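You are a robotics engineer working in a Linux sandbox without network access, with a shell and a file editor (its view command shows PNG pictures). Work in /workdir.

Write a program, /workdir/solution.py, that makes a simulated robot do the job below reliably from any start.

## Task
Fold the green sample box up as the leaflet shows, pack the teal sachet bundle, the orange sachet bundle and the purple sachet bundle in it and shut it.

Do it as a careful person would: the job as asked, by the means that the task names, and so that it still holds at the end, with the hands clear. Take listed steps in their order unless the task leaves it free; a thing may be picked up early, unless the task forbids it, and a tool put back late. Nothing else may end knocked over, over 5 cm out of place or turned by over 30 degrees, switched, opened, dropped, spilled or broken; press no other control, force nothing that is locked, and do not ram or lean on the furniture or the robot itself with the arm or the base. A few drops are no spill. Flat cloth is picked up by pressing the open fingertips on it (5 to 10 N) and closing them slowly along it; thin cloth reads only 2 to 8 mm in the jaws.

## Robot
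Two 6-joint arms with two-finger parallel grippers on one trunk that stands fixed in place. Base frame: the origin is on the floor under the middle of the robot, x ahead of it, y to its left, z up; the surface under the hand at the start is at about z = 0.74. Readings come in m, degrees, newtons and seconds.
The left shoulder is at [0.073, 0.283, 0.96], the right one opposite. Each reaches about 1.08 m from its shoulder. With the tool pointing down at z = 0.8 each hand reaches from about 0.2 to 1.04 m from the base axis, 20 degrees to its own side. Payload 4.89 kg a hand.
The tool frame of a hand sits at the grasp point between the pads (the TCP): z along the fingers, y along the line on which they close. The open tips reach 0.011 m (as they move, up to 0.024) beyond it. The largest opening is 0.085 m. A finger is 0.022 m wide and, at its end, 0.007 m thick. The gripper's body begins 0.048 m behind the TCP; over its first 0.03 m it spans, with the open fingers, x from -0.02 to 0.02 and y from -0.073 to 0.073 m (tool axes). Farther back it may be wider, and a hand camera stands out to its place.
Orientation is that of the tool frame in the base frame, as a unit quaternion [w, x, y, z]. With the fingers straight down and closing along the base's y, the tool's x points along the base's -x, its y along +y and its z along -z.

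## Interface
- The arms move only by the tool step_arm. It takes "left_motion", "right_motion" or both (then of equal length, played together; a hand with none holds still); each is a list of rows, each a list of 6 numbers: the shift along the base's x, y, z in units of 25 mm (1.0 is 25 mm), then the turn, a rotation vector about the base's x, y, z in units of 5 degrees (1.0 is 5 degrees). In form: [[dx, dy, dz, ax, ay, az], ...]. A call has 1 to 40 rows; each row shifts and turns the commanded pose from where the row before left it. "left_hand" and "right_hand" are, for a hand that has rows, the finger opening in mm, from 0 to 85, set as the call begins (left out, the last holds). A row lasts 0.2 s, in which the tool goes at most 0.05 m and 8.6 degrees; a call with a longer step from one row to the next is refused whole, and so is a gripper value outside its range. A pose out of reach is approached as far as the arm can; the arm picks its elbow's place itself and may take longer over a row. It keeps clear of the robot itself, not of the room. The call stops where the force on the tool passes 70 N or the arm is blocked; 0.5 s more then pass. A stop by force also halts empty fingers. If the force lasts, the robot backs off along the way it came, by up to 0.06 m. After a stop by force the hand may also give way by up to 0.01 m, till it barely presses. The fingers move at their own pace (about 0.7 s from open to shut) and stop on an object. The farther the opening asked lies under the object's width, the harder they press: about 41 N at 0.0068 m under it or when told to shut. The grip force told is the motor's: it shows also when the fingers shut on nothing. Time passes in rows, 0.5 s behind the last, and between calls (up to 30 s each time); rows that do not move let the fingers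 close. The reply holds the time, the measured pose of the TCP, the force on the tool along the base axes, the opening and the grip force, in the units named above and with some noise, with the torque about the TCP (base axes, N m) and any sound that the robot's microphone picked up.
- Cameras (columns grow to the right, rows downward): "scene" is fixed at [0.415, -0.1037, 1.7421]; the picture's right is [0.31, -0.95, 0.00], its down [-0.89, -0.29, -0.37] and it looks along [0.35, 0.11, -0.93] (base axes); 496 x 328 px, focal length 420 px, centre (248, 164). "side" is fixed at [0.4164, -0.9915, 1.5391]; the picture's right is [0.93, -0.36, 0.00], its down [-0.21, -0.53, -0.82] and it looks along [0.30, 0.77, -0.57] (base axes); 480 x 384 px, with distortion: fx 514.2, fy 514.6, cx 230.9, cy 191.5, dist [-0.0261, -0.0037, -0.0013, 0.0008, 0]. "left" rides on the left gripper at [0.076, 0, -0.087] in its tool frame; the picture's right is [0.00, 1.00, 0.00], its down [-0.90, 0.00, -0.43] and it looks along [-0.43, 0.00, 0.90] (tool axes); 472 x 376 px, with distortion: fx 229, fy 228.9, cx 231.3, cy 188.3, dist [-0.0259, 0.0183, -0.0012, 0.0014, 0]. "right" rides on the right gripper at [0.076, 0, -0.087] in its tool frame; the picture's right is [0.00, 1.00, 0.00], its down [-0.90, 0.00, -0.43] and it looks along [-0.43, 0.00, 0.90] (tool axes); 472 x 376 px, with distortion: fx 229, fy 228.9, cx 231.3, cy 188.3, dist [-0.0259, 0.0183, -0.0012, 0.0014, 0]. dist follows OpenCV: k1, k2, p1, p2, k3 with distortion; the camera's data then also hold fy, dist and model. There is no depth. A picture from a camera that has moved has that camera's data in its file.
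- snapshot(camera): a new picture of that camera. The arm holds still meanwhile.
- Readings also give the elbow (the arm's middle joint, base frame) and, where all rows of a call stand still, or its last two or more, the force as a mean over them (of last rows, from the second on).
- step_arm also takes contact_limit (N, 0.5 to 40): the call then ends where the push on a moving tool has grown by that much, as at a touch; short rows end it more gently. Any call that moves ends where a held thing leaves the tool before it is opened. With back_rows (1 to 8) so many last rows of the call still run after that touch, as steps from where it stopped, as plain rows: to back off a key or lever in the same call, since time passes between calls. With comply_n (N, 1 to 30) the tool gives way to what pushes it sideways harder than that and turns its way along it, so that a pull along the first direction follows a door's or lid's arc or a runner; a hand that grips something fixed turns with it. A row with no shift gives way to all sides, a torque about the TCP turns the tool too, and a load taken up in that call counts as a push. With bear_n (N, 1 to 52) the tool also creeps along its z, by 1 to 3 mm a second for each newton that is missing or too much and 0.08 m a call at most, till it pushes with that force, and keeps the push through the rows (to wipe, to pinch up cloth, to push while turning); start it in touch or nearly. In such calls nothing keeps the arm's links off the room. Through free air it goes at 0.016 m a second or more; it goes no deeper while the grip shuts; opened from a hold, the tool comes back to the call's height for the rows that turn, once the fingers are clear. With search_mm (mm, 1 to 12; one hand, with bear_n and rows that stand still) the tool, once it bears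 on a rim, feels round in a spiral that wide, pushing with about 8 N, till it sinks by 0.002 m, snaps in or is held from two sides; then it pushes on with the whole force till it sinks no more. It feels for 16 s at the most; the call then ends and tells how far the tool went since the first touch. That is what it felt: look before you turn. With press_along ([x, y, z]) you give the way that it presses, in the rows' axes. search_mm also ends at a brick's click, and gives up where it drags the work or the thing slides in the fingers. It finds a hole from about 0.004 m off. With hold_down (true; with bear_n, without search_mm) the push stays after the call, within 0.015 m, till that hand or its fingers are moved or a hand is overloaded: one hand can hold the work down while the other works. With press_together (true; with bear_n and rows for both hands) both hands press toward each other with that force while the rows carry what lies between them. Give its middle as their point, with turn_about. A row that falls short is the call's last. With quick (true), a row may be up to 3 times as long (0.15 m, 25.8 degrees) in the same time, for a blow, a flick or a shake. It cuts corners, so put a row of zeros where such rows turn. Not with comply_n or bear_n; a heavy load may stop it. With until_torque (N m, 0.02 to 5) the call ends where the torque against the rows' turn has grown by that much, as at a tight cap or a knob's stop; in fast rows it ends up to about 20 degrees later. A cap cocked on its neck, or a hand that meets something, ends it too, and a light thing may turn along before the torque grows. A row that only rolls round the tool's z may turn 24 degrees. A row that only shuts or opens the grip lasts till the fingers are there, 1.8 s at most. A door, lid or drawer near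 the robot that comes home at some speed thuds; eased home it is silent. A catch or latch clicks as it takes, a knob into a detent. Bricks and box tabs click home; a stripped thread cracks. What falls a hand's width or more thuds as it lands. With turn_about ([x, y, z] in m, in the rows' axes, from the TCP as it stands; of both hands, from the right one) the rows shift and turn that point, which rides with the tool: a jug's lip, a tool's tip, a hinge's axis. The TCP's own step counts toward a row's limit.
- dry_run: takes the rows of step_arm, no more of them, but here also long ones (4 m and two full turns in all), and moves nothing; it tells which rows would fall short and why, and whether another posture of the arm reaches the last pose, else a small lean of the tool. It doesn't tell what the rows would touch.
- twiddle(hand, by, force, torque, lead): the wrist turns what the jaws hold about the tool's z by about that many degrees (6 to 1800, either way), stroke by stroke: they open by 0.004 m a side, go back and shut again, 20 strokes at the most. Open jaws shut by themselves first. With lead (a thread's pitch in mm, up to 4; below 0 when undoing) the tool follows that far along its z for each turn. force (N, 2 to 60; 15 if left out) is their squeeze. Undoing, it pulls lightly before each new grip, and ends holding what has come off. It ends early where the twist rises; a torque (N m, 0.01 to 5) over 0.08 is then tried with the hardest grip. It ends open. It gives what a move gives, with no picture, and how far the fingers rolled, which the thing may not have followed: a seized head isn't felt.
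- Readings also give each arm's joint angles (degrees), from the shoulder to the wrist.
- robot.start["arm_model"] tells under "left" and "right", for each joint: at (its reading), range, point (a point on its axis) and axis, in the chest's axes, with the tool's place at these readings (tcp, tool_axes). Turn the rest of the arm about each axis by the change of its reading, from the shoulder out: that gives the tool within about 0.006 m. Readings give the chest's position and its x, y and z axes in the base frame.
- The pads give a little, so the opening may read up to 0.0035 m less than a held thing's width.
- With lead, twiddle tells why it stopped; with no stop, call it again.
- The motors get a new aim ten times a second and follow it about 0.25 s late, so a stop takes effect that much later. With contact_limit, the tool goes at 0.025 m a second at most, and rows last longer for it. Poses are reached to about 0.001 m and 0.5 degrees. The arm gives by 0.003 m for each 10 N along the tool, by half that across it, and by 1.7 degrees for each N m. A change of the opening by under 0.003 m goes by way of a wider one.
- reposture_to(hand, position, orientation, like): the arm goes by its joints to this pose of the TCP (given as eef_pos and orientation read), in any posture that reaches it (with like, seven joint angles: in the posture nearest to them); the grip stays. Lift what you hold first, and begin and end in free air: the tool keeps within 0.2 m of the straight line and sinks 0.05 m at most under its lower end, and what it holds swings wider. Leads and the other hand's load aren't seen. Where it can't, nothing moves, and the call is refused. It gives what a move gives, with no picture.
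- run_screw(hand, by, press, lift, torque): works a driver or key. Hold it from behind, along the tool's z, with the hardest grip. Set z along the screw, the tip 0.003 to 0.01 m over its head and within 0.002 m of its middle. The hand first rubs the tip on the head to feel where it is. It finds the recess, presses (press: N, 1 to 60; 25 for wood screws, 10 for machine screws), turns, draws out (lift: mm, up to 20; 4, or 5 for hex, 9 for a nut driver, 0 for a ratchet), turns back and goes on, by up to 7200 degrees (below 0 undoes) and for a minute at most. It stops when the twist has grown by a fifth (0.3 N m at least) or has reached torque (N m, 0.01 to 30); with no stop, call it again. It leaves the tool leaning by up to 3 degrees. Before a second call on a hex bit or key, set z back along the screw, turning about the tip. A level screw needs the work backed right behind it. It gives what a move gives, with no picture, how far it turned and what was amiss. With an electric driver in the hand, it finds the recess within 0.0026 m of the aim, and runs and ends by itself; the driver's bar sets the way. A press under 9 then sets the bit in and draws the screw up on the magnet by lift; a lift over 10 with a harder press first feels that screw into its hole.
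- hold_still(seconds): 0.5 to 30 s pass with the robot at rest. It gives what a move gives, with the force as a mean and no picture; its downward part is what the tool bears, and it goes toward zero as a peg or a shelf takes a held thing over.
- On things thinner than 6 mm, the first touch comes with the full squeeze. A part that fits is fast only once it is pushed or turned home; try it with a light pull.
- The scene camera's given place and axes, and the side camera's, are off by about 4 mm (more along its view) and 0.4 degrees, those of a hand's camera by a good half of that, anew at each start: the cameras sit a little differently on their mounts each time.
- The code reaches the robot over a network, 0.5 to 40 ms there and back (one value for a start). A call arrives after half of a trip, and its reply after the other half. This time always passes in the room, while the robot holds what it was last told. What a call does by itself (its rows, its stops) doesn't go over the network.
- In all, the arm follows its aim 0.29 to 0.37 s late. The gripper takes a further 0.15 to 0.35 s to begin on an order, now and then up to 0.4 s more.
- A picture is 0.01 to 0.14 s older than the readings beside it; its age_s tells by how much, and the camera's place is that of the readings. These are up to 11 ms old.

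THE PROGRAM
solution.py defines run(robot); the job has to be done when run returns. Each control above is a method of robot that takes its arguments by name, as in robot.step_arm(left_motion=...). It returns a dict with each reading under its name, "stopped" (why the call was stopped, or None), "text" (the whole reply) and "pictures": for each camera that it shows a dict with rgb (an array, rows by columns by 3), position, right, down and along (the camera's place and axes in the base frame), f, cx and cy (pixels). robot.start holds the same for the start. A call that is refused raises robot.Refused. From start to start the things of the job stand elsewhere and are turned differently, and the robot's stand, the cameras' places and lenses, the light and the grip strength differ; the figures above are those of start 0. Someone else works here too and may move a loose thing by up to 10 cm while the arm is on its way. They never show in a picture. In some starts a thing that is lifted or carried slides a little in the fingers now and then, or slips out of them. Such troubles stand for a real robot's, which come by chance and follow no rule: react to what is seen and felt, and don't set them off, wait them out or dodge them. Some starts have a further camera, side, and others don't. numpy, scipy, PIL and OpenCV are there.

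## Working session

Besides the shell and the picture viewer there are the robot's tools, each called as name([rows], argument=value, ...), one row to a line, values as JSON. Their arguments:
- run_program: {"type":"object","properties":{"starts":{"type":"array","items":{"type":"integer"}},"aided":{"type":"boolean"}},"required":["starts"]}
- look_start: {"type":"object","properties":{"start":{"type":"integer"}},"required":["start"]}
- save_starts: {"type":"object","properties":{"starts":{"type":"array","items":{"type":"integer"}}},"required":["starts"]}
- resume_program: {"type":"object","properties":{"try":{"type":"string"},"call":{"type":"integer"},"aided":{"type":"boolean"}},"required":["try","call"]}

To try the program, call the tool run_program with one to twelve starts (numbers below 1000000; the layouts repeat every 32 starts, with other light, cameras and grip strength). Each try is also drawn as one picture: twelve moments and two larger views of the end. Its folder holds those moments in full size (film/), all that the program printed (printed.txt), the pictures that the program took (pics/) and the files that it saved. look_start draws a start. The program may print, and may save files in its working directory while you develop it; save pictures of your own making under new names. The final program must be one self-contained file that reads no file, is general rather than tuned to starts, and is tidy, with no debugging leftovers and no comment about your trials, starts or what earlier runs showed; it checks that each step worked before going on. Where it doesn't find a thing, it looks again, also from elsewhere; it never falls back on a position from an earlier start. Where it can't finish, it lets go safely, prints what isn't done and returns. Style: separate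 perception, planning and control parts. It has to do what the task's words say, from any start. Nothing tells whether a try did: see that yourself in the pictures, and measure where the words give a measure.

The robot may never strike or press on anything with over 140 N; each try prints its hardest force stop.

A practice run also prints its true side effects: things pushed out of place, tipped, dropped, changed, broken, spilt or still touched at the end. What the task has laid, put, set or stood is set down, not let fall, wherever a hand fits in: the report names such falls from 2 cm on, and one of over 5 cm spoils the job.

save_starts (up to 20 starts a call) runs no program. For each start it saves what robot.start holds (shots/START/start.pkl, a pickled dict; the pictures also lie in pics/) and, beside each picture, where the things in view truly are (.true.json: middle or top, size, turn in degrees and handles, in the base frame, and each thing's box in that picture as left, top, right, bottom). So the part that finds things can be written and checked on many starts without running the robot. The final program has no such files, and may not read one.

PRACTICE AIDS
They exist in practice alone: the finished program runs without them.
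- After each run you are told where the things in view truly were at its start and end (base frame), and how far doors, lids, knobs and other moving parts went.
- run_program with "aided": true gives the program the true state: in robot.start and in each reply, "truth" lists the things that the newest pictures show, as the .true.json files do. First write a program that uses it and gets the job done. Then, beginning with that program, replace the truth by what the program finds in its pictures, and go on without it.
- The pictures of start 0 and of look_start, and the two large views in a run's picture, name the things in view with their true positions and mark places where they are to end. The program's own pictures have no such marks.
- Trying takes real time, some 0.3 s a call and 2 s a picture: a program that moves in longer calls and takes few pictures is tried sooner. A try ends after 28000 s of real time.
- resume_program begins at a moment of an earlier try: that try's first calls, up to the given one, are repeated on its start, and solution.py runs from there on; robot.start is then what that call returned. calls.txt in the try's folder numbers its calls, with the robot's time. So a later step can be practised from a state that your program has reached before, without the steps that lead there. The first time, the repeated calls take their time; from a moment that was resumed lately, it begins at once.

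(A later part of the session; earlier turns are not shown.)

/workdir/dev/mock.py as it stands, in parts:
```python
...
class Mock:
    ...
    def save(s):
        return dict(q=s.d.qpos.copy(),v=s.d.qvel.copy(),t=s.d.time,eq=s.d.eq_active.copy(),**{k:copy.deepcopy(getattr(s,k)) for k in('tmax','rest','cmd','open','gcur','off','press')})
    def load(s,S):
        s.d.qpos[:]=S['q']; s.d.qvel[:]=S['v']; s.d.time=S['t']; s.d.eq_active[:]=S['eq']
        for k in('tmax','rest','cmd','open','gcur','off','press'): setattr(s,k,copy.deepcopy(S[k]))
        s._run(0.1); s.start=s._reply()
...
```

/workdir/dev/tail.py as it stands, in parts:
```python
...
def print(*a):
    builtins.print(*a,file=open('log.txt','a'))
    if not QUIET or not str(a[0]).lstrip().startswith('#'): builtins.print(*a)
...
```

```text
truly, at the start (base frame, m): green sample box middle [0.753, 0.073, 0.742], turned -105.0 degrees; teal sachet bundle middle [0.849, 0.364, 0.751], turned -174.0 degrees; green sample box inside top [0.756, 0.072, 0.743], turned -105.0 degrees; orange sachet bundle middle [0.941, 0.354, 0.751], turned 122.0 degrees; purple sachet bundle middle [0.868, -0.22, 0.751], turned -14.0 degrees; green sample box right front ear middle [0.645, -0.031, 0.742], turned to -0.0 degrees (shut 90.0, open 0.0); green sample box right inner wall middle [0.702, -0.118, 0.742], turned to 0.0 degrees (shut 90.0, open 0.0); green sample box right wall top middle [0.71, -0.089, 0.742], turned to 0.0 degrees (shut 90.0, open 0.0); green sample box right outer wall middle [0.718, -0.059, 0.742], turned to -0.0 degrees (shut 90.0, open 0.0); green sample box left front ear middle [0.71, 0.216, 0.742], turned to -0.0 degrees (shut 90.0, open 0.0); green sample box front wall middle [0.676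, 0.093, 0.742], turned to -0.0 degrees (shut 90.0, open 0.0); green sample box right back ear middle [0.795, -0.07, 0.741], turned to 0.0 degrees (shut 90.0, open 0.0); green sample box left wall top middle [0.795, 0.234, 0.742], turned to -0.0 degrees (shut 90.0, open 0.0); green sample box left outer wall middle [0.787, 0.204, 0.742], turned to -0.0 degrees (shut 90.0, open 0.0); green sample box left inner wall middle [0.803, 0.263, 0.742], turned to -0.0 degrees (shut 90.0, open 0.0); green sample box right lid wing middle [0.875, -0.08, 0.742], turned to 0.0 degrees (shut 90.0, open 0.0)
truly, at the end (base frame, m): green sample box middle [0.659, -0.036, 0.741], turned -90.0 degrees; teal sachet bundle middle [0.658, 0.022, 0.754], turned 179.0 degrees; green sample box inside top [0.663, -0.036, 0.743], turned -90.0 degrees; orange sachet bundle middle [0.663, -0.095, 0.754], turned -179.0 degrees; purple sachet bundle middle [0.664, -0.037, 0.754], turned 0.0 degrees; green sample box right wall top middle [0.658, -0.141, 0.796], turned to 90.5 degrees (shut 90.0, open 0.0); green sample box left wall top middle [0.66, 0.069, 0.796], turned to 91.1 degrees (shut 90.0, open 0.0); green sample box left lid wing middle [0.66, 0.062, 0.774], turned to 88.9 degrees (shut 90.0, open 0.0); green sample box right lid wing middle [0.659, -0.133, 0.774], turned to 88.9 degrees (shut 90.0, open 0.0); green sample box right outer wall middle [0.658, -0.144, 0.769], turned to 89.5 degrees (shut 90.0, open 0.0); green sample box left outer wall middle [0.66, 0.073, 0.769], turned to 89.5 degrees (shut 90.0, open 0.0); green sample box right inner wall middle [0.658, -0.137, 0.77], turned to 88.7 degrees (shut 90.0, open 0.0); green sample box left inner wall middle [0.66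, 0.066, 0.77], turned to 88.1 degrees (shut 90.0, open 0.0); green sample box left front ear middle [0.63, 0.069, 0.768], turned to 89.4 degrees (shut 90.0, open 0.0); green sample box right front ear middle [0.629, -0.141, 0.768], turned to 89.4 degrees (shut 90.0, open 0.0); green sample box right back ear middle [0.687, -0.141, 0.767], turned to 89.4 degrees (shut 90.0, open 0.0)
truly, parts that move: green sample box right front ear turns from 90 (shut) to 0 (open) degrees: -0 at the start, -5.9 to 150.9 on the way, 89.4 at the end; green sample box right inner wall turns from 90 (shut) to 0 (open) degrees: 0 at the start, 0 to 110 on the way, 88.7 at the end; green sample box right wall top turns from 90 (shut) to 0 (open) degrees: 0 at the start, 0 to 99 on the way, 90.5 at the end; green sample box right outer wall turns from 90 (shut) to 0 (open) degrees: -0 at the start, -0.1 to 90.4 on the way, 89.5 at the end; green sample box left front ear turns from 90 (shut) to 0 (open) degrees: -0 at the start, -5.9 to 149.1 on the way, 89.4 at the end; green sample box front wall turns from 90 (shut) to 0 (open) degrees: -0 at the start, -0.4 to 137.6 on the way, 89 at the end; green sample box right back ear turns from 90 (shut) to 0 (open) degrees: 0 at the start, -74.4 to 145.1 on the way, 89.4 at the end; green sample box left wall top turns from 90 (shut) to 0 (open) degrees: -0 at the start, -1 to 99.5 on the way, 91.1 at the end
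pack: the orange bundle slipped out of the fingers
The box is folded, packed and shut.

start 2054: the program ran to its end; ended at 830 s after 400 calls; force stops 0; side effects: none; picture: runs/068_start2054/film.png
truly, at the start (base frame, m): green sample box middle [0.825, -0.024, 0.741], turned 123.0 degrees; teal sachet bundle middle [0.91, 0.219, 0.751], turned -58.0 degrees; green sample box inside top [0.822, -0.026, 0.743], turned 123.0 degrees; orange sachet bundle middle [0.914, 0.36, 0.751], turned -87.0 degrees; purple sachet bundle middle [0.815, -0.368, 0.751], turned 136.0 degrees; green sample box tuck flap middle [0.632, -0.15, 0.741], turned to -0.0 degrees (shut 90.0, open 0.0); green sample box left lid wing middle [0.757, -0.208, 0.741], turned to 0.0 degrees (shut 90.0, open 0.0); green sample box lid middle [0.694, -0.109, 0.741], turned to -0.0 degrees (shut 90.0, open 0.0); green sample box left back ear middle [0.829, -0.173, 0.741], turned to 0.0 degrees (shut 90.0, open 0.0); green sample box back wall middle [0.759, -0.067, 0.741], turned to -0.0 degrees (shut 90.0, open 0.0); green sample box right lid wing middle [0.63, -0.012, 0.741], turned to 0.0 degrees (shut 90.0, open 0.0); green sample box left outer wall middle [0.899, -0.138, 0.741], turned to -0.0 degrees (shut 90.0, open 0.0); green sample box left wall top middle [0.916, -0.164, 0.741], turned to -0.0 degrees (shut 90.0, open 0.0); green sample box right back ear middle [0.691, 0.04, 0.741], turned to 0.0 degrees (shut 90.0, open 0.0); green sample box left inner wall middle [0.932, -0.189, 0.741], turned to 0.0 degrees (shut 90.0, open 0.0); green sample box right inner wall middle [0.718, 0.141, 0.741], turned to -0.0 degrees (shut 90.0, open 0.0)
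truly, at the end (base frame, m): green sample box middle [0.709, -0.034, 0.741], turned -91.0 degrees; teal sachet bundle middle [0.718, 0.024, 0.754], turned -3.0 degrees; green sample box inside top [0.713, -0.034, 0.743], turned -91.0 degrees; orange sachet bundle middle [0.708, -0.092, 0.754], turned -179.0 degrees; purple sachet bundle middle [0.712, -0.034, 0.754], turned 180.0 degrees; green sample box left wall top middle [0.71, 0.071, 0.797], turned to 90.3 degrees (shut 90.0, open 0.0); green sample box right wall top middle [0.708, -0.139, 0.797], turned to 90.2 degrees (shut 90.0, open 0.0); green sample box left lid wing middle [0.711, 0.063, 0.774], turned to 88.9 degrees (shut 90.0, open 0.0); green sample box right lid wing middle [0.709, -0.132, 0.774], turned to 88.9 degrees (shut 90.0, open 0.0); green sample box left outer wall middle [0.71, 0.074, 0.769], turned to 89.5 degrees (shut 90.0, open 0.0); green sample box left inner wall middle [0.71, 0.067, 0.77], turned to 89.0 degrees (shut 90.0, open 0.0); green sample box right outer wall middle [0.708, -0.143, 0.769], turned to 89.5 degrees (shut 90.0, open 0.0); green sample box left front ear middle [0.68, 0.071, 0.768], turned to 89.4 degrees (shut 90.0, open 0.0); green sample box right inner wall middle [0.708, -0.136, 0.77], turned to 89.1 degrees (shut 90.0, open 0.0); green sample box right front ear middle [0.679, -0.139, 0.768], turned to 89.4 degrees (shut 90.0, open 0.0); green sample box left back ear middle [0.738, 0.071, 0.767], turned to 89.4 degrees (shut 90.0, open 0.0)
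truly, parts that move: green sample box tuck flap turns from 90 (shut) to 0 (open) degrees: -0 at the start, -2 to 116.5 on the way, 88.3 at the end; green sample box left lid wing turns from 90 (shut) to 0 (open) degrees: 0 at the start, 0 to 148.7 on the way, 88.9 at the end; green sample box lid turns from 90 (shut) to 0 (open) degrees: -0 at the start, -18.2 to 91.3 on the way, 91.3 at the end; green sample box left back ear turns from 90 (shut) to 0 (open) degrees: 0 at the start, -75 to 147.6 on the way, 89.4 at the end; green sample box back wall turns from 90 (shut) to 0 (open) degrees: -0 at the start, -0 to 161.5 on the way, 91.4 at the end; green sample box right lid wing turns from 90 (shut) to 0 (open) degrees: 0 at the start, 0 to 149.4 on the way, 88.9 at the end; green sample box left outer wall turns from 90 (shut) to 0 (open) degrees: -0 at the start, -0.1 to 90.4 on the way, 89.5 at the end; green sample box left wall top turns from 90 (shut) to 0 (open) degrees: -0 at the start, -0.9 to 99.3 on the way, 90.3 at the end
The box is folded, packed and shut.

start 2055: the program ran to its end; ended at 785 s after 406 calls; force stops 0; side effects: none; picture: runs/068_start2055/film.png
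truly, at the start (base frame, m): green sample box middle [0.771, 0.015, 0.741], turned -47.0 degrees; teal sachet bundle middle [0.776, 0.346, 0.751], turned -123.0 degrees; green sample box inside top [0.774, 0.018, 0.743], turned -47.0 degrees; orange sachet bundle middle [0.671, 0.303, 0.751], turned 81.0 degrees; purple sachet bundle middle [0.785, -0.318, 0.751], turned -79.0 degrees; green sample box left inner wall middle [0.637, 0.159, 0.741], turned to 0.0 degrees (shut 90.0, open 0.0); green sample box left back ear middle [0.741, 0.161, 0.741], turned to 0.0 degrees (shut 90.0, open 0.0); green sample box left wall top middle [0.657, 0.138, 0.741], turned to -0.0 degrees (shut 90.0, open 0.0); green sample box left lid wing middle [0.806, 0.208, 0.741], turned to 0.0 degrees (shut 90.0, open 0.0); green sample box left outer wall middle [0.678, 0.115, 0.741], turned to -0.0 degrees (shut 90.0, open 0.0); green sample box left front ear middle [0.627, 0.056, 0.741], turned to -0.0 degrees (shut 90.0, open 0.0); green sample box front wall middle [0.713, -0.038, 0.741], turned to 0.0 degrees (shut 90.0, open 0.0); green sample box right front ear middle [0.801, -0.131, 0.741], turned to -0.0 degrees (shut 90.0, open 0.0); green sample box lid middle [0.885, 0.122, 0.741], turned to -0.0 degrees (shut 90.0, open 0.0); green sample box back wall middle [0.829, 0.069, 0.741], turned to -0.0 degrees (shut 90.0, open 0.0); green sample box tuck flap middle [0.939, 0.172, 0.741], turned to -0.0 degrees (shut 90.0, open 0.0)
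truly, at the end (base frame, m): green sample box middle [0.643, -0.034, 0.741], turned -86.0 degrees; teal sachet bundle middle [0.642, 0.024, 0.754], turned -180.0 degrees; green sample box inside top [0.647, -0.034, 0.743], turned -86.0 degrees; orange sachet bundle middle [0.653, -0.092, 0.754], turned 7.0 degrees; purple sachet bundle middle [0.647, -0.035, 0.754], turned 4.0 degrees; green sample box left wall top middle [0.636, 0.071, 0.797], turned to 90.2 degrees (shut 90.0, open 0.0); green sample box right wall top middle [0.65, -0.139, 0.797], turned to 89.7 degrees (shut 90.0, open 0.0); green sample box left lid wing middle [0.638, 0.063, 0.774], turned to 88.9 degrees (shut 90.0, open 0.0); green sample box right lid wing middle [0.65, -0.131, 0.774], turned to 88.9 degrees (shut 90.0, open 0.0); green sample box left outer wall middle [0.636, 0.074, 0.769], turned to 89.5 degrees (shut 90.0, open 0.0); green sample box left inner wall middle [0.637, 0.067, 0.77], turned to 89.1 degrees (shut 90.0, open 0.0); green sample box right outer wall middle [0.651, -0.143, 0.769], turned to 89.5 degrees (shut 90.0, open 0.0); green sample box right inner wall middle [0.65, -0.136, 0.77], turned to 89.5 degrees (shut 90.0, open 0.0); green sample box right front ear middle [0.621, -0.141, 0.768], turned to 89.4 degrees (shut 90.0, open 0.0); green sample box left front ear middle [0.607, 0.069, 0.768], turned to 89.4 degrees (shut 90.0, open 0.0); green sample box left back ear middle [0.665, 0.072, 0.767], turned to 89.4 degrees (shut 90.0, open 0.0)
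truly, parts that move: green sample box left inner wall turns from 90 (shut) to 0 (open) degrees: 0 at the start, 0 to 108.7 on the way, 89.1 at the end; green sample box left back ear turns from 90 (shut) to 0 (open) degrees: 0 at the start, -74.6 to 144.8 on the way, 89.4 at the end; green sample box left wall top turns from 90 (shut) to 0 (open) degrees: -0 at the start, -1 to 99.3 on the way, 90.2 at the end; green sample box left lid wing turns from 90 (shut) to 0 (open) degrees: 0 at the start, 0 to 149.5 on the way, 88.9 at the end; green sample box left outer wall turns from 90 (shut) to 0 (open) degrees: -0 at the start, -0.1 to 90.4 on the way, 89.5 at the end; green sample box left front ear turns from 90 (shut) to 0 (open) degrees: -0 at the start, -3.8 to 148.4 on the way, 89.4 at the end; green sample box front wall turns from 90 (shut) to 0 (open) degrees: 0 at the start, -0.5 to 136.5 on the way, 89 at the end; green sample box right front ear turns from 90 (shut) to 0 (open) degrees: -0 at the start, -3.8 to 149.5 on the way, 89.4 at the end
pack: the orange bundle is not in the fingers
The box is folded, packed and shut.

start 2056: the program ran to its end; ended at 729 s after 369 calls; force stops 0; side effects: none; picture: runs/068_start2056/film.png
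truly, at the start (base frame, m): green sample box middle [0.723, 0.003, 0.741], turned -110.0 degrees; teal sachet bundle middle [0.968, 0.304, 0.751], turned 138.0 degrees; green sample box inside top [0.727, 0.001, 0.743], turned -110.0 degrees; orange sachet bundle middle [0.708, 0.37, 0.751], turned -2.0 degrees; purple sachet bundle middle [0.945, -0.228, 0.751], turned -155.0 degrees; green sample box left inner wall middle [0.789, 0.188, 0.741], turned to 0.0 degrees (shut 90.0, open 0.0); green sample box left front ear middle [0.693, 0.149, 0.741], turned to -0.0 degrees (shut 90.0, open 0.0); green sample box left wall top middle [0.779, 0.16, 0.741], turned to -0.0 degrees (shut 90.0, open 0.0); green sample box left outer wall middle [0.769, 0.131, 0.741], turned to -0.0 degrees (shut 90.0, open 0.0); green sample box right front ear middle [0.608, -0.091, 0.741], turned to -0.0 degrees (shut 90.0, open 0.0); green sample box left back ear middle [0.839, 0.097, 0.741], turned to 0.0 degrees (shut 90.0, open 0.0); green sample box right wall top middle [0.668, -0.155, 0.741], turned to 0.0 degrees (shut 90.0, open 0.0); green sample box right inner wall middle [0.657, -0.183, 0.741], turned to 0.0 degrees (shut 90.0, open 0.0); green sample box right outer wall middle [0.678, -0.125, 0.741], turned to -0.0 degrees (shut 90.0, open 0.0); green sample box front wall middle [0.649, 0.029, 0.741], turned to 0.0 degrees (shut 90.0, open 0.0); green sample box right back ear middle [0.754, -0.143, 0.741], turned to 0.0 degrees (shut 90.0, open 0.0)
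truly, at the end (base frame, m): green sample box middle [0.666, -0.032, 0.741], turned -87.0 degrees; teal sachet bundle middle [0.661, 0.027, 0.754], turned -176.0 degrees; green sample box inside top [0.67, -0.031, 0.743], turned -87.0 degrees; orange sachet bundle middle [0.675, -0.089, 0.754], turned 5.0 degrees; purple sachet bundle middle [0.669, -0.033, 0.754], turned -177.0 degrees; green sample box right wall top middle [0.672, -0.137, 0.797], turned to 90.4 degrees (shut 90.0, open 0.0); green sample box left wall top middle [0.659, 0.074, 0.796], turned to 90.9 degrees (shut 90.0, open 0.0); green sample box right lid wing middle [0.672, -0.129, 0.774], turned to 88.9 degrees (shut 90.0, open 0.0); green sample box left lid wing middle [0.66, 0.066, 0.774], turned to 88.9 degrees (shut 90.0, open 0.0); green sample box right outer wall middle [0.672, -0.14, 0.769], turned to 89.5 degrees (shut 90.0, open 0.0); green sample box right inner wall middle [0.672, -0.133, 0.77], turned to 88.8 degrees (shut 90.0, open 0.0); green sample box right front ear middle [0.642, -0.138, 0.768], turned to 89.4 degrees (shut 90.0, open 0.0); green sample box left outer wall middle [0.659, 0.077, 0.769], turned to 89.5 degrees (shut 90.0, open 0.0); green sample box left inner wall middle [0.66, 0.07, 0.77], turned to 88.3 degrees (shut 90.0, open 0.0); green sample box left front ear middle [0.63, 0.072, 0.768], turned to 89.4 degrees (shut 90.0, open 0.0); green sample box left back ear middle [0.688, 0.075, 0.767], turned to 89.4 degrees (shut 90.0, open 0.0)
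truly, parts that move: green sample box left inner wall turns from 90 (shut) to 0 (open) degrees: 0 at the start, 0 to 109.6 on the way, 88.3 at the end; green sample box left front ear turns from 90 (shut) to 0 (open) degrees: -0 at the start, -5.7 to 147.3 on the way, 89.4 at the end; green sample box left wall top turns from 90 (shut) to 0 (open) degrees: -0 at the start, -0.9 to 98.7 on the way, 90.9 at the end; green sample box left outer wall turns from 90 (shut) to 0 (open) degrees: -0 at the start, -0.1 to 90.4 on the way, 89.5 at the end; green sample box right front ear turns from 90 (shut) to 0 (open) degrees: -0 at the start, -5.7 to 148.9 on the way, 89.4 at the end; green sample box left back ear turns from 90 (shut) to 0 (open) degrees: 0 at the start, -72 to 147.1 on the way, 89.4 at the end; green sample box right wall top turns from 90 (shut) to 0 (open) degrees: 0 at the start, 0 to 98.6 on the way, 90.4 at the end; green sample box right inner wall turns from 90 (shut) to 0 (open) degrees: 0 at the start, 0 to 108.6 on the way, 88.8 at the end
The box is folded, packed and shut.

start 2060: the program ran to its end; ended at 879 s after 443 calls; force stops 0; side effects: none; picture: runs/068_start2060/film.png
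truly, at the start (base frame, m): green sample box middle [0.866, -0.058, 0.741], turned 98.0 degrees; teal sachet bundle middle [0.739, 0.205, 0.751], turned 176.0 degrees; green sample box inside top [0.862, -0.058, 0.743], turned 98.0 degrees; orange sachet bundle middle [1.051, 0.052, 0.751], turned 165.0 degrees; purple sachet bundle middle [0.897, -0.357, 0.751], turned 61.0 degrees; green sample box left lid wing middle [0.725, -0.194, 0.741], turned to 0.0 degrees (shut 90.0, open 0.0); green sample box left back ear middle [0.805, -0.194, 0.741], turned to 0.0 degrees (shut 90.0, open 0.0); green sample box right lid wing middle [0.694, 0.038, 0.741], turned to 0.0 degrees (shut 90.0, open 0.0); green sample box tuck flap middle [0.637, -0.088, 0.741], turned to -0.0 degrees (shut 90.0, open 0.0); green sample box right back ear middle [0.772, 0.058, 0.741], turned to 0.0 degrees (shut 90.0, open 0.0); green sample box right inner wall middle [0.84, 0.138, 0.741], turned to -0.0 degrees (shut 90.0, open 0.0); green sample box lid middle [0.71, -0.078, 0.741], turned to -0.0 degrees (shut 90.0, open 0.0); green sample box right wall top middle [0.844, 0.108, 0.741], turned to -0.0 degrees (shut 90.0, open 0.0); green sample box right outer wall middle [0.848, 0.077, 0.741], turned to -0.0 degrees (shut 90.0, open 0.0); green sample box left inner wall middle [0.891, -0.253, 0.741], turned to 0.0 degrees (shut 90.0, open 0.0); green sample box left wall top middle [0.887, -0.223, 0.741], turned to -0.0 degrees (shut 90.0, open 0.0)
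truly, at the end (base frame, m): green sample box middle [0.742, -0.034, 0.741], turned -90.0 degrees; teal sachet bundle middle [0.746, 0.024, 0.754], turned 179.0 degrees; orange sachet bundle middle [0.742, -0.093, 0.754], turned 180.0 degrees; purple sachet bundle middle [0.752, -0.033, 0.754], turned 0.0 degrees; green sample box left wall top middle [0.741, 0.071, 0.796], turned to 91.2 degrees (shut 90.0, open 0.0); green sample box right wall top middle [0.742, -0.14, 0.796], turned to 90.7 degrees (shut 90.0, open 0.0); green sample box left lid wing middle [0.742, 0.063, 0.774], turned to 88.9 degrees (shut 90.0, open 0.0); green sample box left outer wall middle [0.741, 0.074, 0.769], turned to 89.5 degrees (shut 90.0, open 0.0); green sample box left inner wall middle [0.741, 0.067, 0.77], turned to 88.0 degrees (shut 90.0, open 0.0); green sample box right lid wing middle [0.743, -0.132, 0.774], turned to 88.9 degrees (shut 90.0, open 0.0); green sample box left front ear middle [0.712, 0.071, 0.768], turned to 89.4 degrees (shut 90.0, open 0.0); green sample box right outer wall middle [0.742, -0.143, 0.769], turned to 89.5 degrees (shut 90.0, open 0.0); green sample box right inner wall middle [0.742, -0.136, 0.77], turned to 88.5 degrees (shut 90.0, open 0.0); green sample box left back ear middle [0.77, 0.071, 0.767], turned to 89.4 degrees (shut 90.0, open 0.0); green sample box lid middle [0.742, -0.034, 0.794], turned to 91.2 degrees (shut 90.0, open 0.0); green sample box front wall middle [0.69, -0.035, 0.769], turned to 89.0 degrees (shut 90.0, open 0.0)
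truly, parts that move: green sample box left lid wing turns from 90 (shut) to 0 (open) degrees: 0 at the start, 0 to 148.1 on the way, 88.9 at the end; green sample box left back ear turns from 90 (shut) to 0 (open) degrees: 0 at the start, -69.9 to 143.7 on the way, 89.4 at the end; green sample box right lid wing turns from 90 (shut) to 0 (open) degrees: 0 at the start, 0 to 148.1 on the way, 88.9 at the end; green sample box tuck flap turns from 90 (shut) to 0 (open) degrees: -0 at the start, -0.8 to 121.1 on the way, 88.3 at the end; green sample box right back ear turns from 90 (shut) to 0 (open) degrees: 0 at the start, -69.9 to 144.9 on the way, 89.4 at the end; green sample box right inner wall turns from 90 (shut) to 0 (open) degrees: -0 at the start, -0 to 109.1 on the way, 88.5 at the end; green sample box lid turns from 90 (shut) to 0 (open) degrees: -0 at the start, -21.2 to 91.3 on the way, 91.2 at the end; green sample box right wall top turns from 90 (shut) to 0 (open) degrees: -0 at the start, -0 to 99.4 on the way, 90.7 at the end
The box is folded, packed and shut.

start 2061: the program ran to its end; ended at 826 s after 406 calls; force stops 0; side effects: none; picture: runs/068_start2061/film.png
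truly, at the start (base frame, m): green sample box middle [0.861, 0.036, 0.741], turned 93.0 degrees; teal sachet bundle middle [0.664, 0.304, 0.751], turned 96.0 degrees; green sample box inside top [0.857, 0.036, 0.743], turned 93.0 degrees; orange sachet bundle middle [0.843, 0.4, 0.751], turned -173.0 degrees; purple sachet bundle middle [0.752, -0.336, 0.751], turned 71.0 degrees; green sample box tuck flap middle [0.631, 0.024, 0.741], turned to -0.0 degrees (shut 90.0, open 0.0); green sample box left lid wing middle [0.71, -0.089, 0.741], turned to 0.0 degrees (shut 90.0, open 0.0); green sample box lid middle [0.704, 0.028, 0.741], turned to -0.0 degrees (shut 90.0, open 0.0); green sample box left back ear middle [0.79, -0.095, 0.741], turned to 0.0 degrees (shut 90.0, open 0.0); green sample box right lid wing middle [0.697, 0.145, 0.741], turned to 0.0 degrees (shut 90.0, open 0.0); green sample box right back ear middle [0.776, 0.159, 0.741], turned to 0.0 degrees (shut 90.0, open 0.0); green sample box right inner wall middle [0.85, 0.233, 0.741], turned to 0.0 degrees (shut 90.0, open 0.0); green sample box back wall middle [0.782, 0.032, 0.741], turned to -0.0 degrees (shut 90.0, open 0.0); green sample box right wall top middle [0.851, 0.203, 0.741], turned to 0.0 degrees (shut 90.0, open 0.0); green sample box right outer wall middle [0.853, 0.172, 0.741], turned to -0.0 degrees (shut 90.0, open 0.0); green sample box left outer wall middle [0.868, -0.099, 0.741], turned to -0.0 degrees (shut 90.0, open 0.0)
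truly, at the end (base frame, m): green sample box middle [0.654, -0.032, 0.741], turned -89.0 degrees; teal sachet bundle middle [0.66, 0.025, 0.754], turned -2.0 degrees; green sample box inside top [0.658, -0.032, 0.743], turned -89.0 degrees; orange sachet bundle middle [0.659, -0.091, 0.754], turned -178.0 degrees; purple sachet bundle middle [0.663, -0.032, 0.754], turned 1.0 degrees; green sample box left wall top middle [0.652, 0.073, 0.797], turned to 90.3 degrees (shut 90.0, open 0.0); green sample box right wall top middle [0.656, -0.137, 0.797], turned to 90.0 degrees (shut 90.0, open 0.0); green sample box left lid wing middle [0.653, 0.065, 0.774], turned to 88.9 degrees (shut 90.0, open 0.0); green sample box right lid wing middle [0.657, -0.13, 0.774], turned to 88.9 degrees (shut 90.0, open 0.0); green sample box left outer wall middle [0.652, 0.076, 0.769], turned to 89.5 degrees (shut 90.0, open 0.0); green sample box left inner wall middle [0.652, 0.069, 0.77], turned to 89.0 degrees (shut 90.0, open 0.0); green sample box right outer wall middle [0.656, -0.141, 0.769], turned to 89.5 degrees (shut 90.0, open 0.0); green sample box right inner wall middle [0.656, -0.134, 0.77], turned to 89.3 degrees (shut 90.0, open 0.0); green sample box right front ear middle [0.627, -0.138, 0.768], turned to 89.4 degrees (shut 90.0, open 0.0); green sample box left front ear middle [0.623, 0.072, 0.768], turned to 89.4 degrees (shut 90.0, open 0.0); green sample box left back ear middle [0.681, 0.073, 0.767], turned to 89.4 degrees (shut 90.0, open 0.0)
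truly, parts that move: green sample box tuck flap turns from 90 (shut) to 0 (open) degrees: -0 at the start, -1.8 to 119.5 on the way, 88.3 at the end; green sample box left lid wing turns from 90 (shut) to 0 (open) degrees: 0 at the start, 0 to 149.2 on the way, 88.9 at the end; green sample box lid turns from 90 (shut) to 0 (open) degrees: -0 at the start, -18.6 to 91.3 on the way, 91.2 at the end; green sample box left back ear turns from 90 (shut) to 0 (open) degrees: 0 at the start, -72.9 to 146.7 on the way, 89.4 at the end; green sample box right lid wing turns from 90 (shut) to 0 (open) degrees: 0 at the start, 0 to 150.9 on the way, 88.9 at the end; green sample box right back ear turns from 90 (shut) to 0 (open) degrees: 0 at the start, -72.9 to 143.8 on the way, 89.4 at the end; green sample box right inner wall turns from 90 (shut) to 0 (open) degrees: 0 at the start, 0 to 109.9 on the way, 89.3 at the end; green sample box back wall turns from 90 (shut) to 0 (open) degrees: -0 at the start, -0 to 161 on the way, 91.4 at the end
The box is folded, packed and shut.

start 2073: the program ran to its end; ended at 890 s after 458 calls; force stops 0; side effects: none; picture: runs/068_start2073/film.png
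truly, at the start (base frame, m): green sample box middle [0.83, -0.106, 0.741], turned 51.0 degrees; teal sachet bundle middle [0.894, 0.212, 0.751], turned -48.0 degrees; green sample box inside top [0.827, -0.104, 0.743], turned 51.0 degrees; orange sachet bundle middle [1.04, 0.194, 0.751], turned -174.0 degrees; purple sachet bundle middle [0.802, -0.335, 0.751], turned 21.0 degrees; green sample box left inner wall middle [0.706, -0.259, 0.741], turned to -0.0 degrees (shut 90.0, open 0.0); green sample box left wall top middle [0.725, -0.236, 0.741], turned to -0.0 degrees (shut 90.0, open 0.0); green sample box left outer wall middle [0.744, -0.212, 0.741], turned to -0.0 degrees (shut 90.0, open 0.0); green sample box left back ear middle [0.689, -0.156, 0.741], turned to 0.0 degrees (shut 90.0, open 0.0); green sample box left lid wing middle [0.634, -0.098, 0.741], turned to 0.0 degrees (shut 90.0, open 0.0); green sample box left front ear middle [0.81, -0.254, 0.741], turned to -0.0 degrees (shut 90.0, open 0.0); green sample box tuck flap middle [0.651, 0.039, 0.741], turned to -0.0 degrees (shut 90.0, open 0.0); green sample box back wall middle [0.768, -0.056, 0.741], turned to -0.0 degrees (shut 90.0, open 0.0); green sample box lid middle [0.708, -0.008, 0.741], turned to -0.0 degrees (shut 90.0, open 0.0); green sample box front wall middle [0.891, -0.156, 0.741], turned to 0.0 degrees (shut 90.0, open 0.0); green sample box right lid wing middle [0.781, 0.084, 0.741], turned to 0.0 degrees (shut 90.0, open 0.0)
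truly, at the end (base frame, m): green sample box middle [0.715, -0.04, 0.741], turned -91.0 degrees; teal sachet bundle middle [0.722, 0.019, 0.754], turned -2.0 degrees; green sample box inside top [0.719, -0.04, 0.743], turned -91.0 degrees; orange sachet bundle middle [0.718, -0.099, 0.754], turned 180.0 degrees; purple sachet bundle middle [0.722, -0.041, 0.754], turned -1.0 degrees; green sample box right wall top middle [0.714, -0.146, 0.797], turned to 89.3 degrees (shut 90.0, open 0.0); green sample box left wall top middle [0.716, 0.065, 0.797], turned to 89.3 degrees (shut 90.0, open 0.0); green sample box right lid wing middle [0.715, -0.138, 0.774], turned to 88.9 degrees (shut 90.0, open 0.0); green sample box left lid wing middle [0.717, 0.057, 0.774], turned to 88.9 degrees (shut 90.0, open 0.0); green sample box right outer wall middle [0.714, -0.149, 0.769], turned to 89.5 degrees (shut 90.0, open 0.0); green sample box right inner wall middle [0.714, -0.142, 0.77], turned to 89.9 degrees (shut 90.0, open 0.0); green sample box left outer wall middle [0.716, 0.068, 0.769], turned to 89.5 degrees (shut 90.0, open 0.0); green sample box left inner wall middle [0.716, 0.061, 0.77], turned to 90.0 degrees (shut 90.0, open 0.0); green sample box right front ear middle [0.685, -0.145, 0.768], turned to 89.4 degrees (shut 90.0, open 0.0); green sample box left front ear middle [0.687, 0.065, 0.768], turned to 89.4 degrees (shut 90.0, open 0.0); green sample box right back ear middle [0.743, -0.146, 0.767], turned to 89.4 degrees (shut 90.0, open 0.0)
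truly, parts that move: green sample box left inner wall turns from 90 (shut) to 0 (open) degrees: -0 at the start, -0 to 110.3 on the way, 90 at the end; green sample box left wall top turns from 90 (shut) to 0 (open) degrees: -0 at the start, -0.9 to 99 on the way, 89.3 at the end; green sample box left outer wall turns from 90 (shut) to 0 (open) degrees: -0 at the start, -1 to 90.5 on the way, 89.5 at the end; green sample box left back ear turns from 90 (shut) to 0 (open) degrees: 0 at the start, -70.3 to 146.6 on the way, 89.4 at the end; green sample box left lid wing turns from 90 (shut) to 0 (open) degrees: 0 at the start, 0 to 148.5 on the way, 88.9 at the end; green sample box left front ear turns from 90 (shut) to 0 (open) degrees: -0 at the start, -6.8 to 147.6 on the way, 89.4 at the end; green sample box tuck flap turns from 90 (shut) to 0 (open) degrees: -0 at the start, -1.2 to 120.8 on the way, 88.3 at the end; green sample box back wall turns from 90 (shut) to 0 (open) degrees: -0 at the start, -0 to 160.3 on the way, 91.4 at the end
slide: the blank does not slide freely
pack: the purple bundle is not in the fingers
The box is folded, packed and shut.
```

```bash
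cd /workdir && md5sum solution.py runs/068_start*/solution.py | awk '{print $1}' | sort | uniq -c && for d in runs/067_start* runs/068_start*; do echo "$d: $(tr '\n' '|' < $d/printed.txt)"; done && python3 - <<'E'
from PIL import Image, ImageDraw
import glob
ds=sorted(glob.glob("runs/068_start*"))
W,H=400,265
im=Image.new("RGB",(W*4,H*6))
for i,d in enumerate(ds):
    fs=sorted(glob.glob(d+"/film/*.png"))
    for k,f in enumerate((fs[-3],fs[-1])):
        p=Image.open(f).convert("RGB"); p.thumbnail((W,H))
        ImageDraw.Draw(p).text((4,16),d[-4:]+" "+f.split("/")[-1],fill=(255,0,0))
        im.paste(p,(((i%2)*2+k)*W,(i//2)*H))
im.save("dev/ends_068.png")
E
sed -n 1080,1102p solution.py; sed -n 1,75p runs/068_start2073/calls.txt | tr '\n' ';'; ls runs/068_start2073/pics | grep png | head -50 | tr '\n' ' '
```

```text
     13 5e14c981a8a10fc34e1bccfd6ffe8b21
runs/067_start1001: The box is folded, packed and shut.|
runs/067_start1002: pack: the teal bundle is not in the fingers|The box is folded, packed and shut.|
runs/067_start1003: park: the orange bundle is not in the fingers|The box is folded, packed and shut.|
runs/067_start1007: The box is folded, packed and shut.|
runs/067_start1008: The box is folded, packed and shut.|
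runs/067_start1009: park: the fingers did not get down beside the orange bundle|The box is folded, packed and shut.|
runs/067_start1010: The box is folded, packed and shut.|
runs/067_start1011: The box is folded, packed and shut.|
runs/067_start1012: The box is folded, packed and shut.|
runs/067_start1016: The box is folded, packed and shut.|
runs/067_start1018: The box is folded, packed and shut.|
runs/067_start1021: The box is folded, packed and shut.|
runs/068_start2048: The box is folded, packed and shut.|
runs/068_start2049: pack: the teal bundle slipped out of the fingers|The box is folded, packed and shut.|
runs/068_start2050: The box is folded, packed and shut.|
runs/068_start2051: The box is folded, packed and shut.|
runs/068_start2052: The box is folded, packed and shut.|
runs/068_start2053: pack: the orange bundle slipped out of the fingers|The box is folded, packed and shut.|
runs/068_start2054: The box is folded, packed and shut.|
runs/068_start2055: pack: the orange bundle is not in the fingers|The box is folded, packed and shut.|
runs/068_start2056: The box is folded, packed and shut.|
runs/068_start2060: The box is folded, packed and shut.|
runs/068_start2061: The box is folded, packed and shut.|
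runs/068_start2073: slide: the blank does not slide freely|pack: the purple bundle is not in the fingers|The box is folded, packed and shut.|
def slide(bench, stroke):
    """Leads the flat blank through a stroke, caught between the shut fingers of both hands."""
    hands, first, last = bench.hands, stroke.places[:1], stroke.places[-1:]

    def caged(places, gap, z):
        """A finger keeps clear of the table's edge; well beyond it, where the card may sag, it goes lower."""
        paths = {hand: [place @ pocket.tool(gap, z) for place in places] for hand, pocket in stroke.pockets.items()}
        return {hand: [tool.shifted(z=np.interp(tool.p[0] - bench.table.edge, [-64, -28, 20, 32], [-6, 1.5, 1.5, 0]))
                       for tool in path] for hand, path in paths.items()}

    hands.travel(caged(first, 8, 50), grips=dict.fromkeys(SIDE, 0))
    hands.follow(caged(first, 8, 7), speed=20)
    bench.confirm()
    for hand in SIDE:
        if hands.touch_down(hand, caged(first, 8, 0)[hand][0], beyond=3, limit=2) > CARD / 2:
            raise Mishap("a finger came down on the card")
    hands.follow(caged(first, 1, -0.6), speed=4)
    if hands.follow(caged(stroke.places, 1, -0.6), speed=5, contact_limit=25):
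        raise Mishap("the blank does not slide freely")
    bench.update(Box(last[0], bench.box.angles))
    hands.follow(caged(last, 7, 1), speed=8)
    hands.follow(caged(last, 7, 50))

1 1.9 s step_arm;2 1.9 s snapshot;3 2.0 s snapshot;4 2.0 s snapshot;5 6.8 s step_arm;6 6.8 s snapshot;7 6.9 s snapshot;8 6.9 s snapshot;9 8.9 s step_arm;10 8.9 s snapshot;11 9.0 s snapshot;12 9.1 s snapshot;13 10.8 s step_arm;14 10.8 s snapshot;15 10.9 s snapshot;16 10.9 s snapshot;17 39.0 s step_arm;18 39.0 s snapshot;19 40.2 s step_arm;20 42.2 s step_arm;21 44.3 s step_arm;22 45.9 s step_arm;23 48.4 s step_arm;24 50.2 s step_arm;25 51.4 s step_arm;26 52.5 s step_arm;27 52.5 s snapshot;28 55.2 s step_arm;29 55.3 s snapshot;30 55.3 s snapshot;31 55.4 s snapshot;32 63.2 s step_arm;33 63.2 s snapshot;34 64.4 s step_arm;35 66.5 s step_arm;36 68.5 s step_arm;37 70.3 s step_arm;38 72.8 s step_arm;39 74.6 s step_arm;40 75.9 s step_arm;41 76.9 s step_arm;42 76.9 s snapshot;43 80.1 s step_arm;44 80.2 s snapshot;45 80.2 s snapshot;46 80.2 s snapshot;47 87.5 s step_arm;48 91.4 s step_arm;49 92.6 s step_arm;50 92.6 s snapshot;51 94.2 s step_arm;52 95.7 s step_arm;53 96.9 s step_arm;54 105.6 s step_arm;55 107.8 s step_arm;56 108.9 s step_arm;57 109.9 s step_arm;58 112.8 s step_arm;59 115.8 s step_arm;60 115.8 s snapshot;61 115.8 s snapshot;62 115.9 s snapshot;63 120.3 s step_arm;64 123.4 s step_arm;65 124.6 s step_arm;66 124.6 s snapshot;67 126.1 s step_arm;68 127.7 s step_arm;69 128.9 s step_arm;70 130.8 s step_arm;71 133.0 s step_arm;72 135.2 s step_arm;73 138.1 s step_arm;74 140.9 s step_arm;75 140.9 s snapshot;000_left.png 000_right.png 000_scene.png 000_side.png 002_scene.png 003_left.png 004_right.png 006_scene.png 007_left.png 008_right.png 010_scene.png 011_left.png 012_right.png 014_scene.png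 015_left.png 016_right.png 019_right.png 030_right.png 033_scene.png 034_left.png 035_right.png 038_left.png 049_left.png 052_scene.png 053_left.png 054_right.png 060_scene.png 072_scene.png 073_left.png 074_right.png 079_scene.png 090_scene.png 091_left.png 092_right.png 097_scene.png 109_scene.png 110_left.png 111_right.png 114_scene.png 126_scene.png 127_left.png 128_right.png 131_scene.png 152_scene.png 153_left.png 154_right.png 156_scene.png 163_scene.png 164_left.png 165_right.png 
```

View /workdir/runs/068_start2073/film.png

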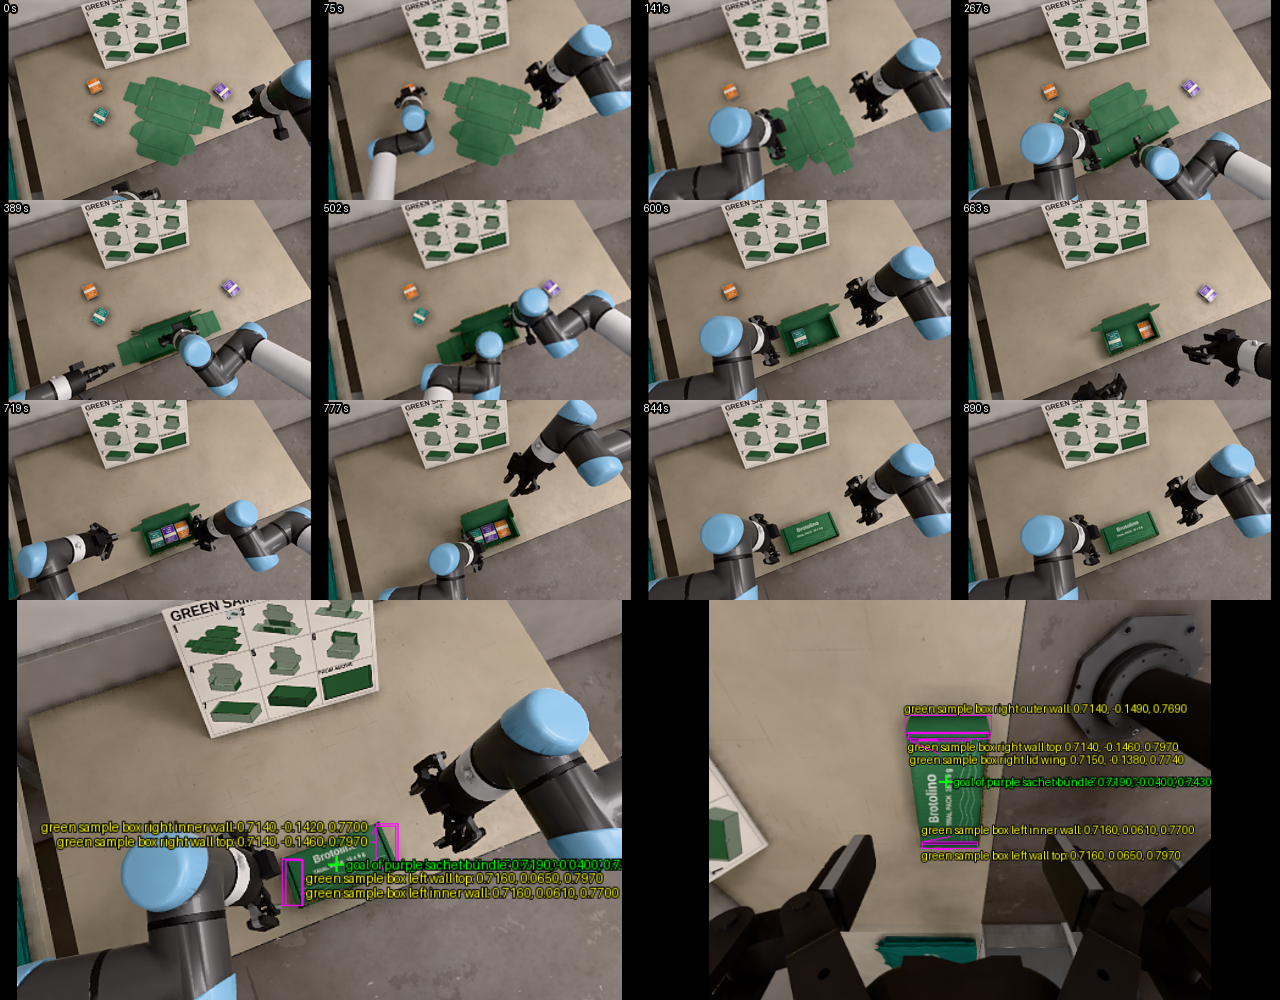

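View /workdir/dev/ends_068.png

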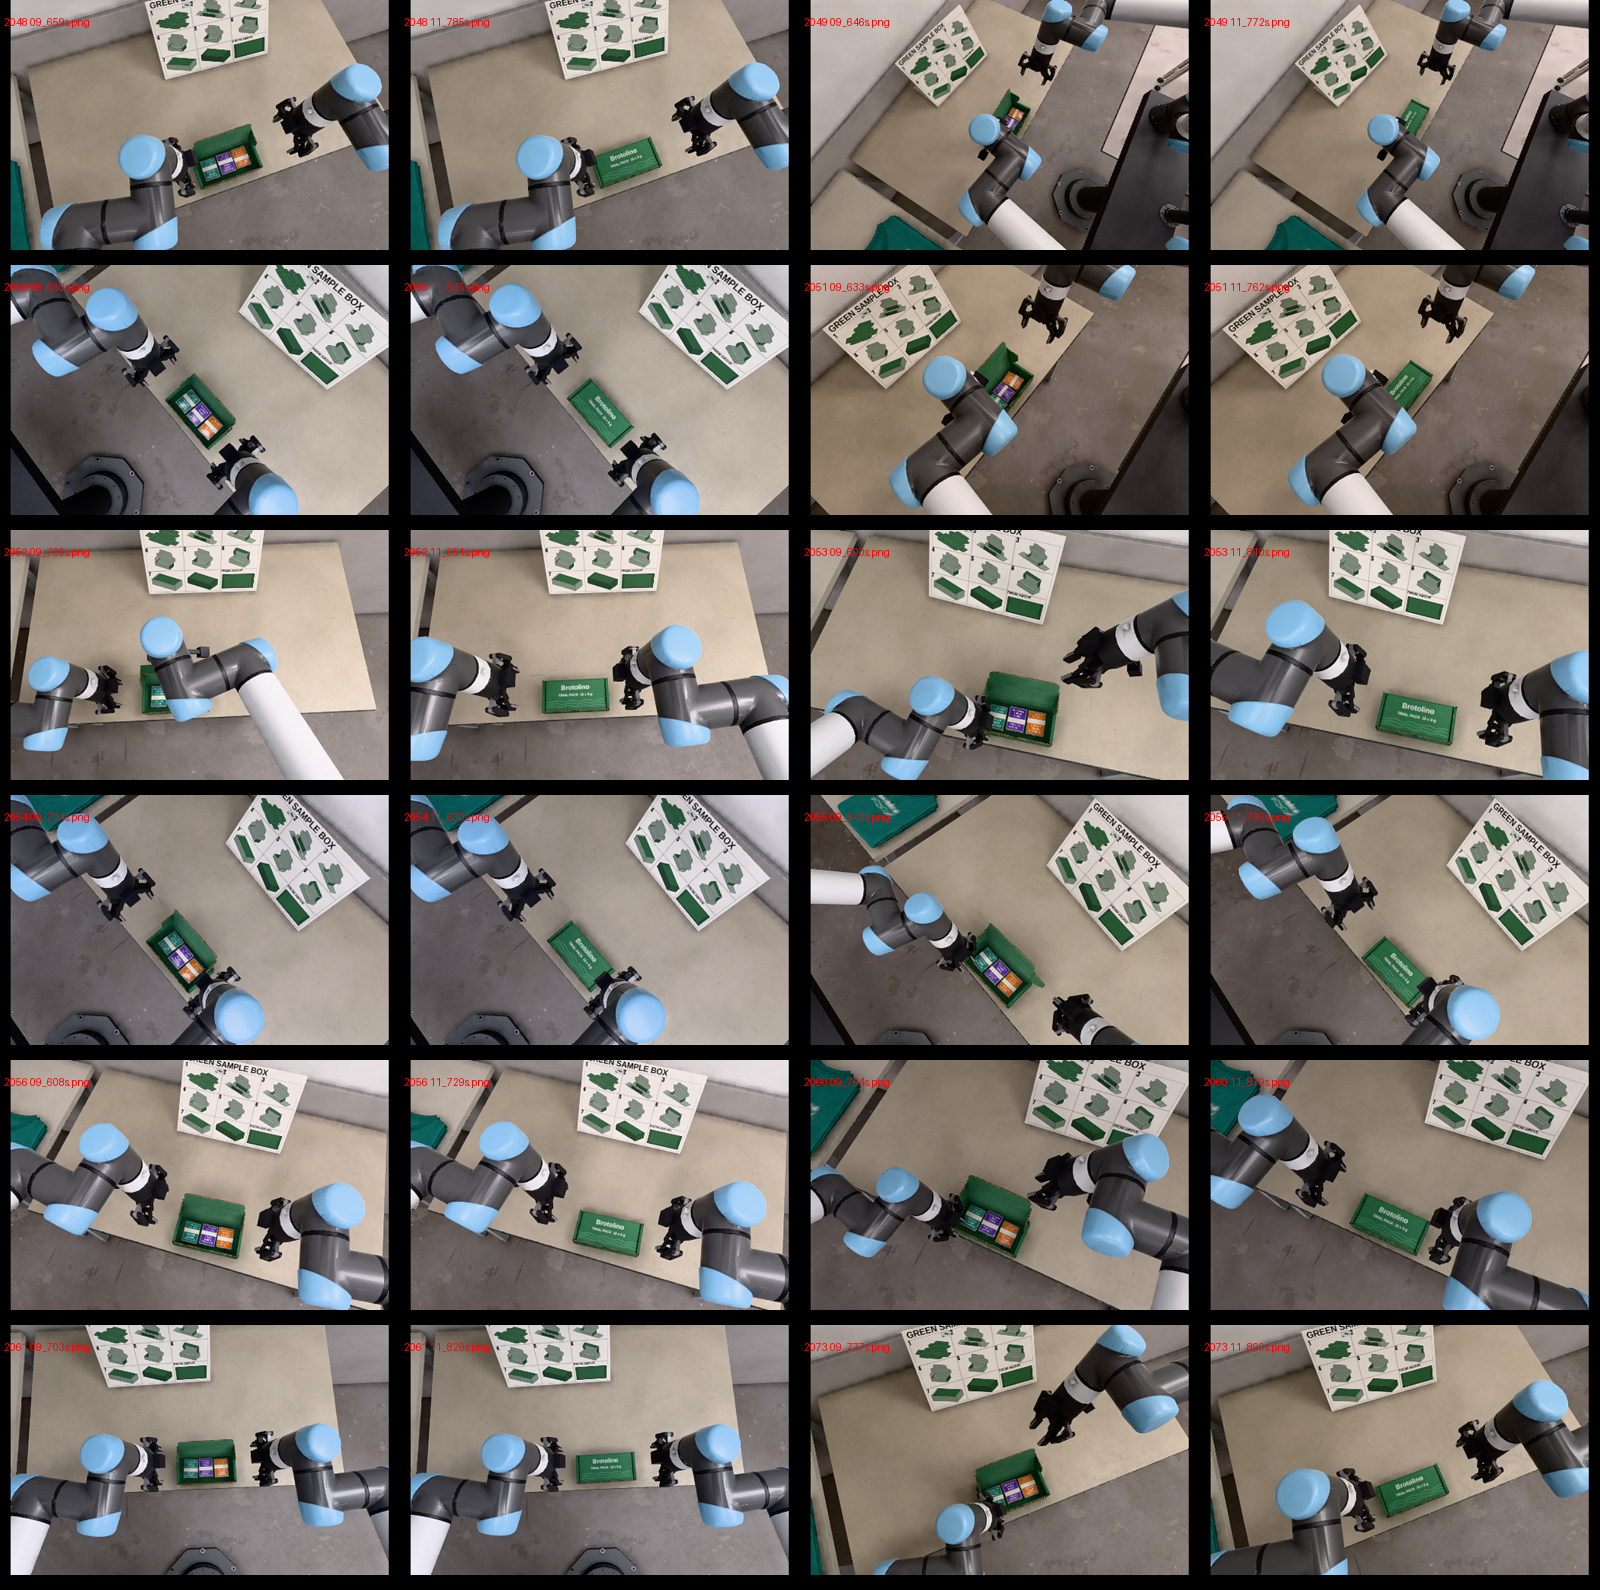

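```bash
cd /workdir && python3 - <<'E'
import glob, json, os
for s in ("2049","2053"):
    d=f"runs/068_start{s}"
    fs=sorted(glob.glob(d+"/pics/*.json"))
    print("==",s)
    out=[]
    for f in fs:
        n=os.path.basename(f)[:-5]
        if 215<int(n[:3])<325:
            j=json.load(open(f))
            out.append(n+("" if "scene" in n else "@z%.3f"%j["position"][2]))
    print(" ".join(out))
E
```

```text
== 2049
238_scene 239_left@z1.080 240_right@z1.080 242_left@z0.909 249_scene 250_left@z1.080 251_right@z1.080 253_scene 254_left@z1.082 255_right@z1.081 257_left@z0.908 262_left@z0.871 263_scene 269_left@z0.911 271_scene 272_left@z1.082 273_right@z1.081 275_left@z0.906 280_left@z0.870 281_scene 287_left@z0.912 289_scene 290_left@z1.081 291_right@z1.080 293_scene 299_right@z0.916 301_scene 302_left@z1.081 303_right@z1.079 305_right@z0.906 310_right@z0.869 311_scene 317_right@z0.912 319_scene 320_left@z1.081 321_right@z1.079 323_scene
== 2053
217_scene 247_scene 248_left@z1.082 249_right@z1.080 251_left@z0.910 256_left@z0.872 257_scene 263_left@z0.911 265_scene 266_left@z1.081 267_right@z1.082 269_left@z0.906 276_scene 277_left@z1.082 278_right@z1.081 280_scene 281_left@z1.080 282_right@z1.079 284_left@z0.909 289_left@z0.870 290_scene 296_left@z0.911 298_scene 299_left@z1.078 300_right@z1.079 302_scene 308_right@z0.914 310_scene 311_left@z1.082 312_right@z1.083 314_right@z0.905 319_right@z0.871 320_scene
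```

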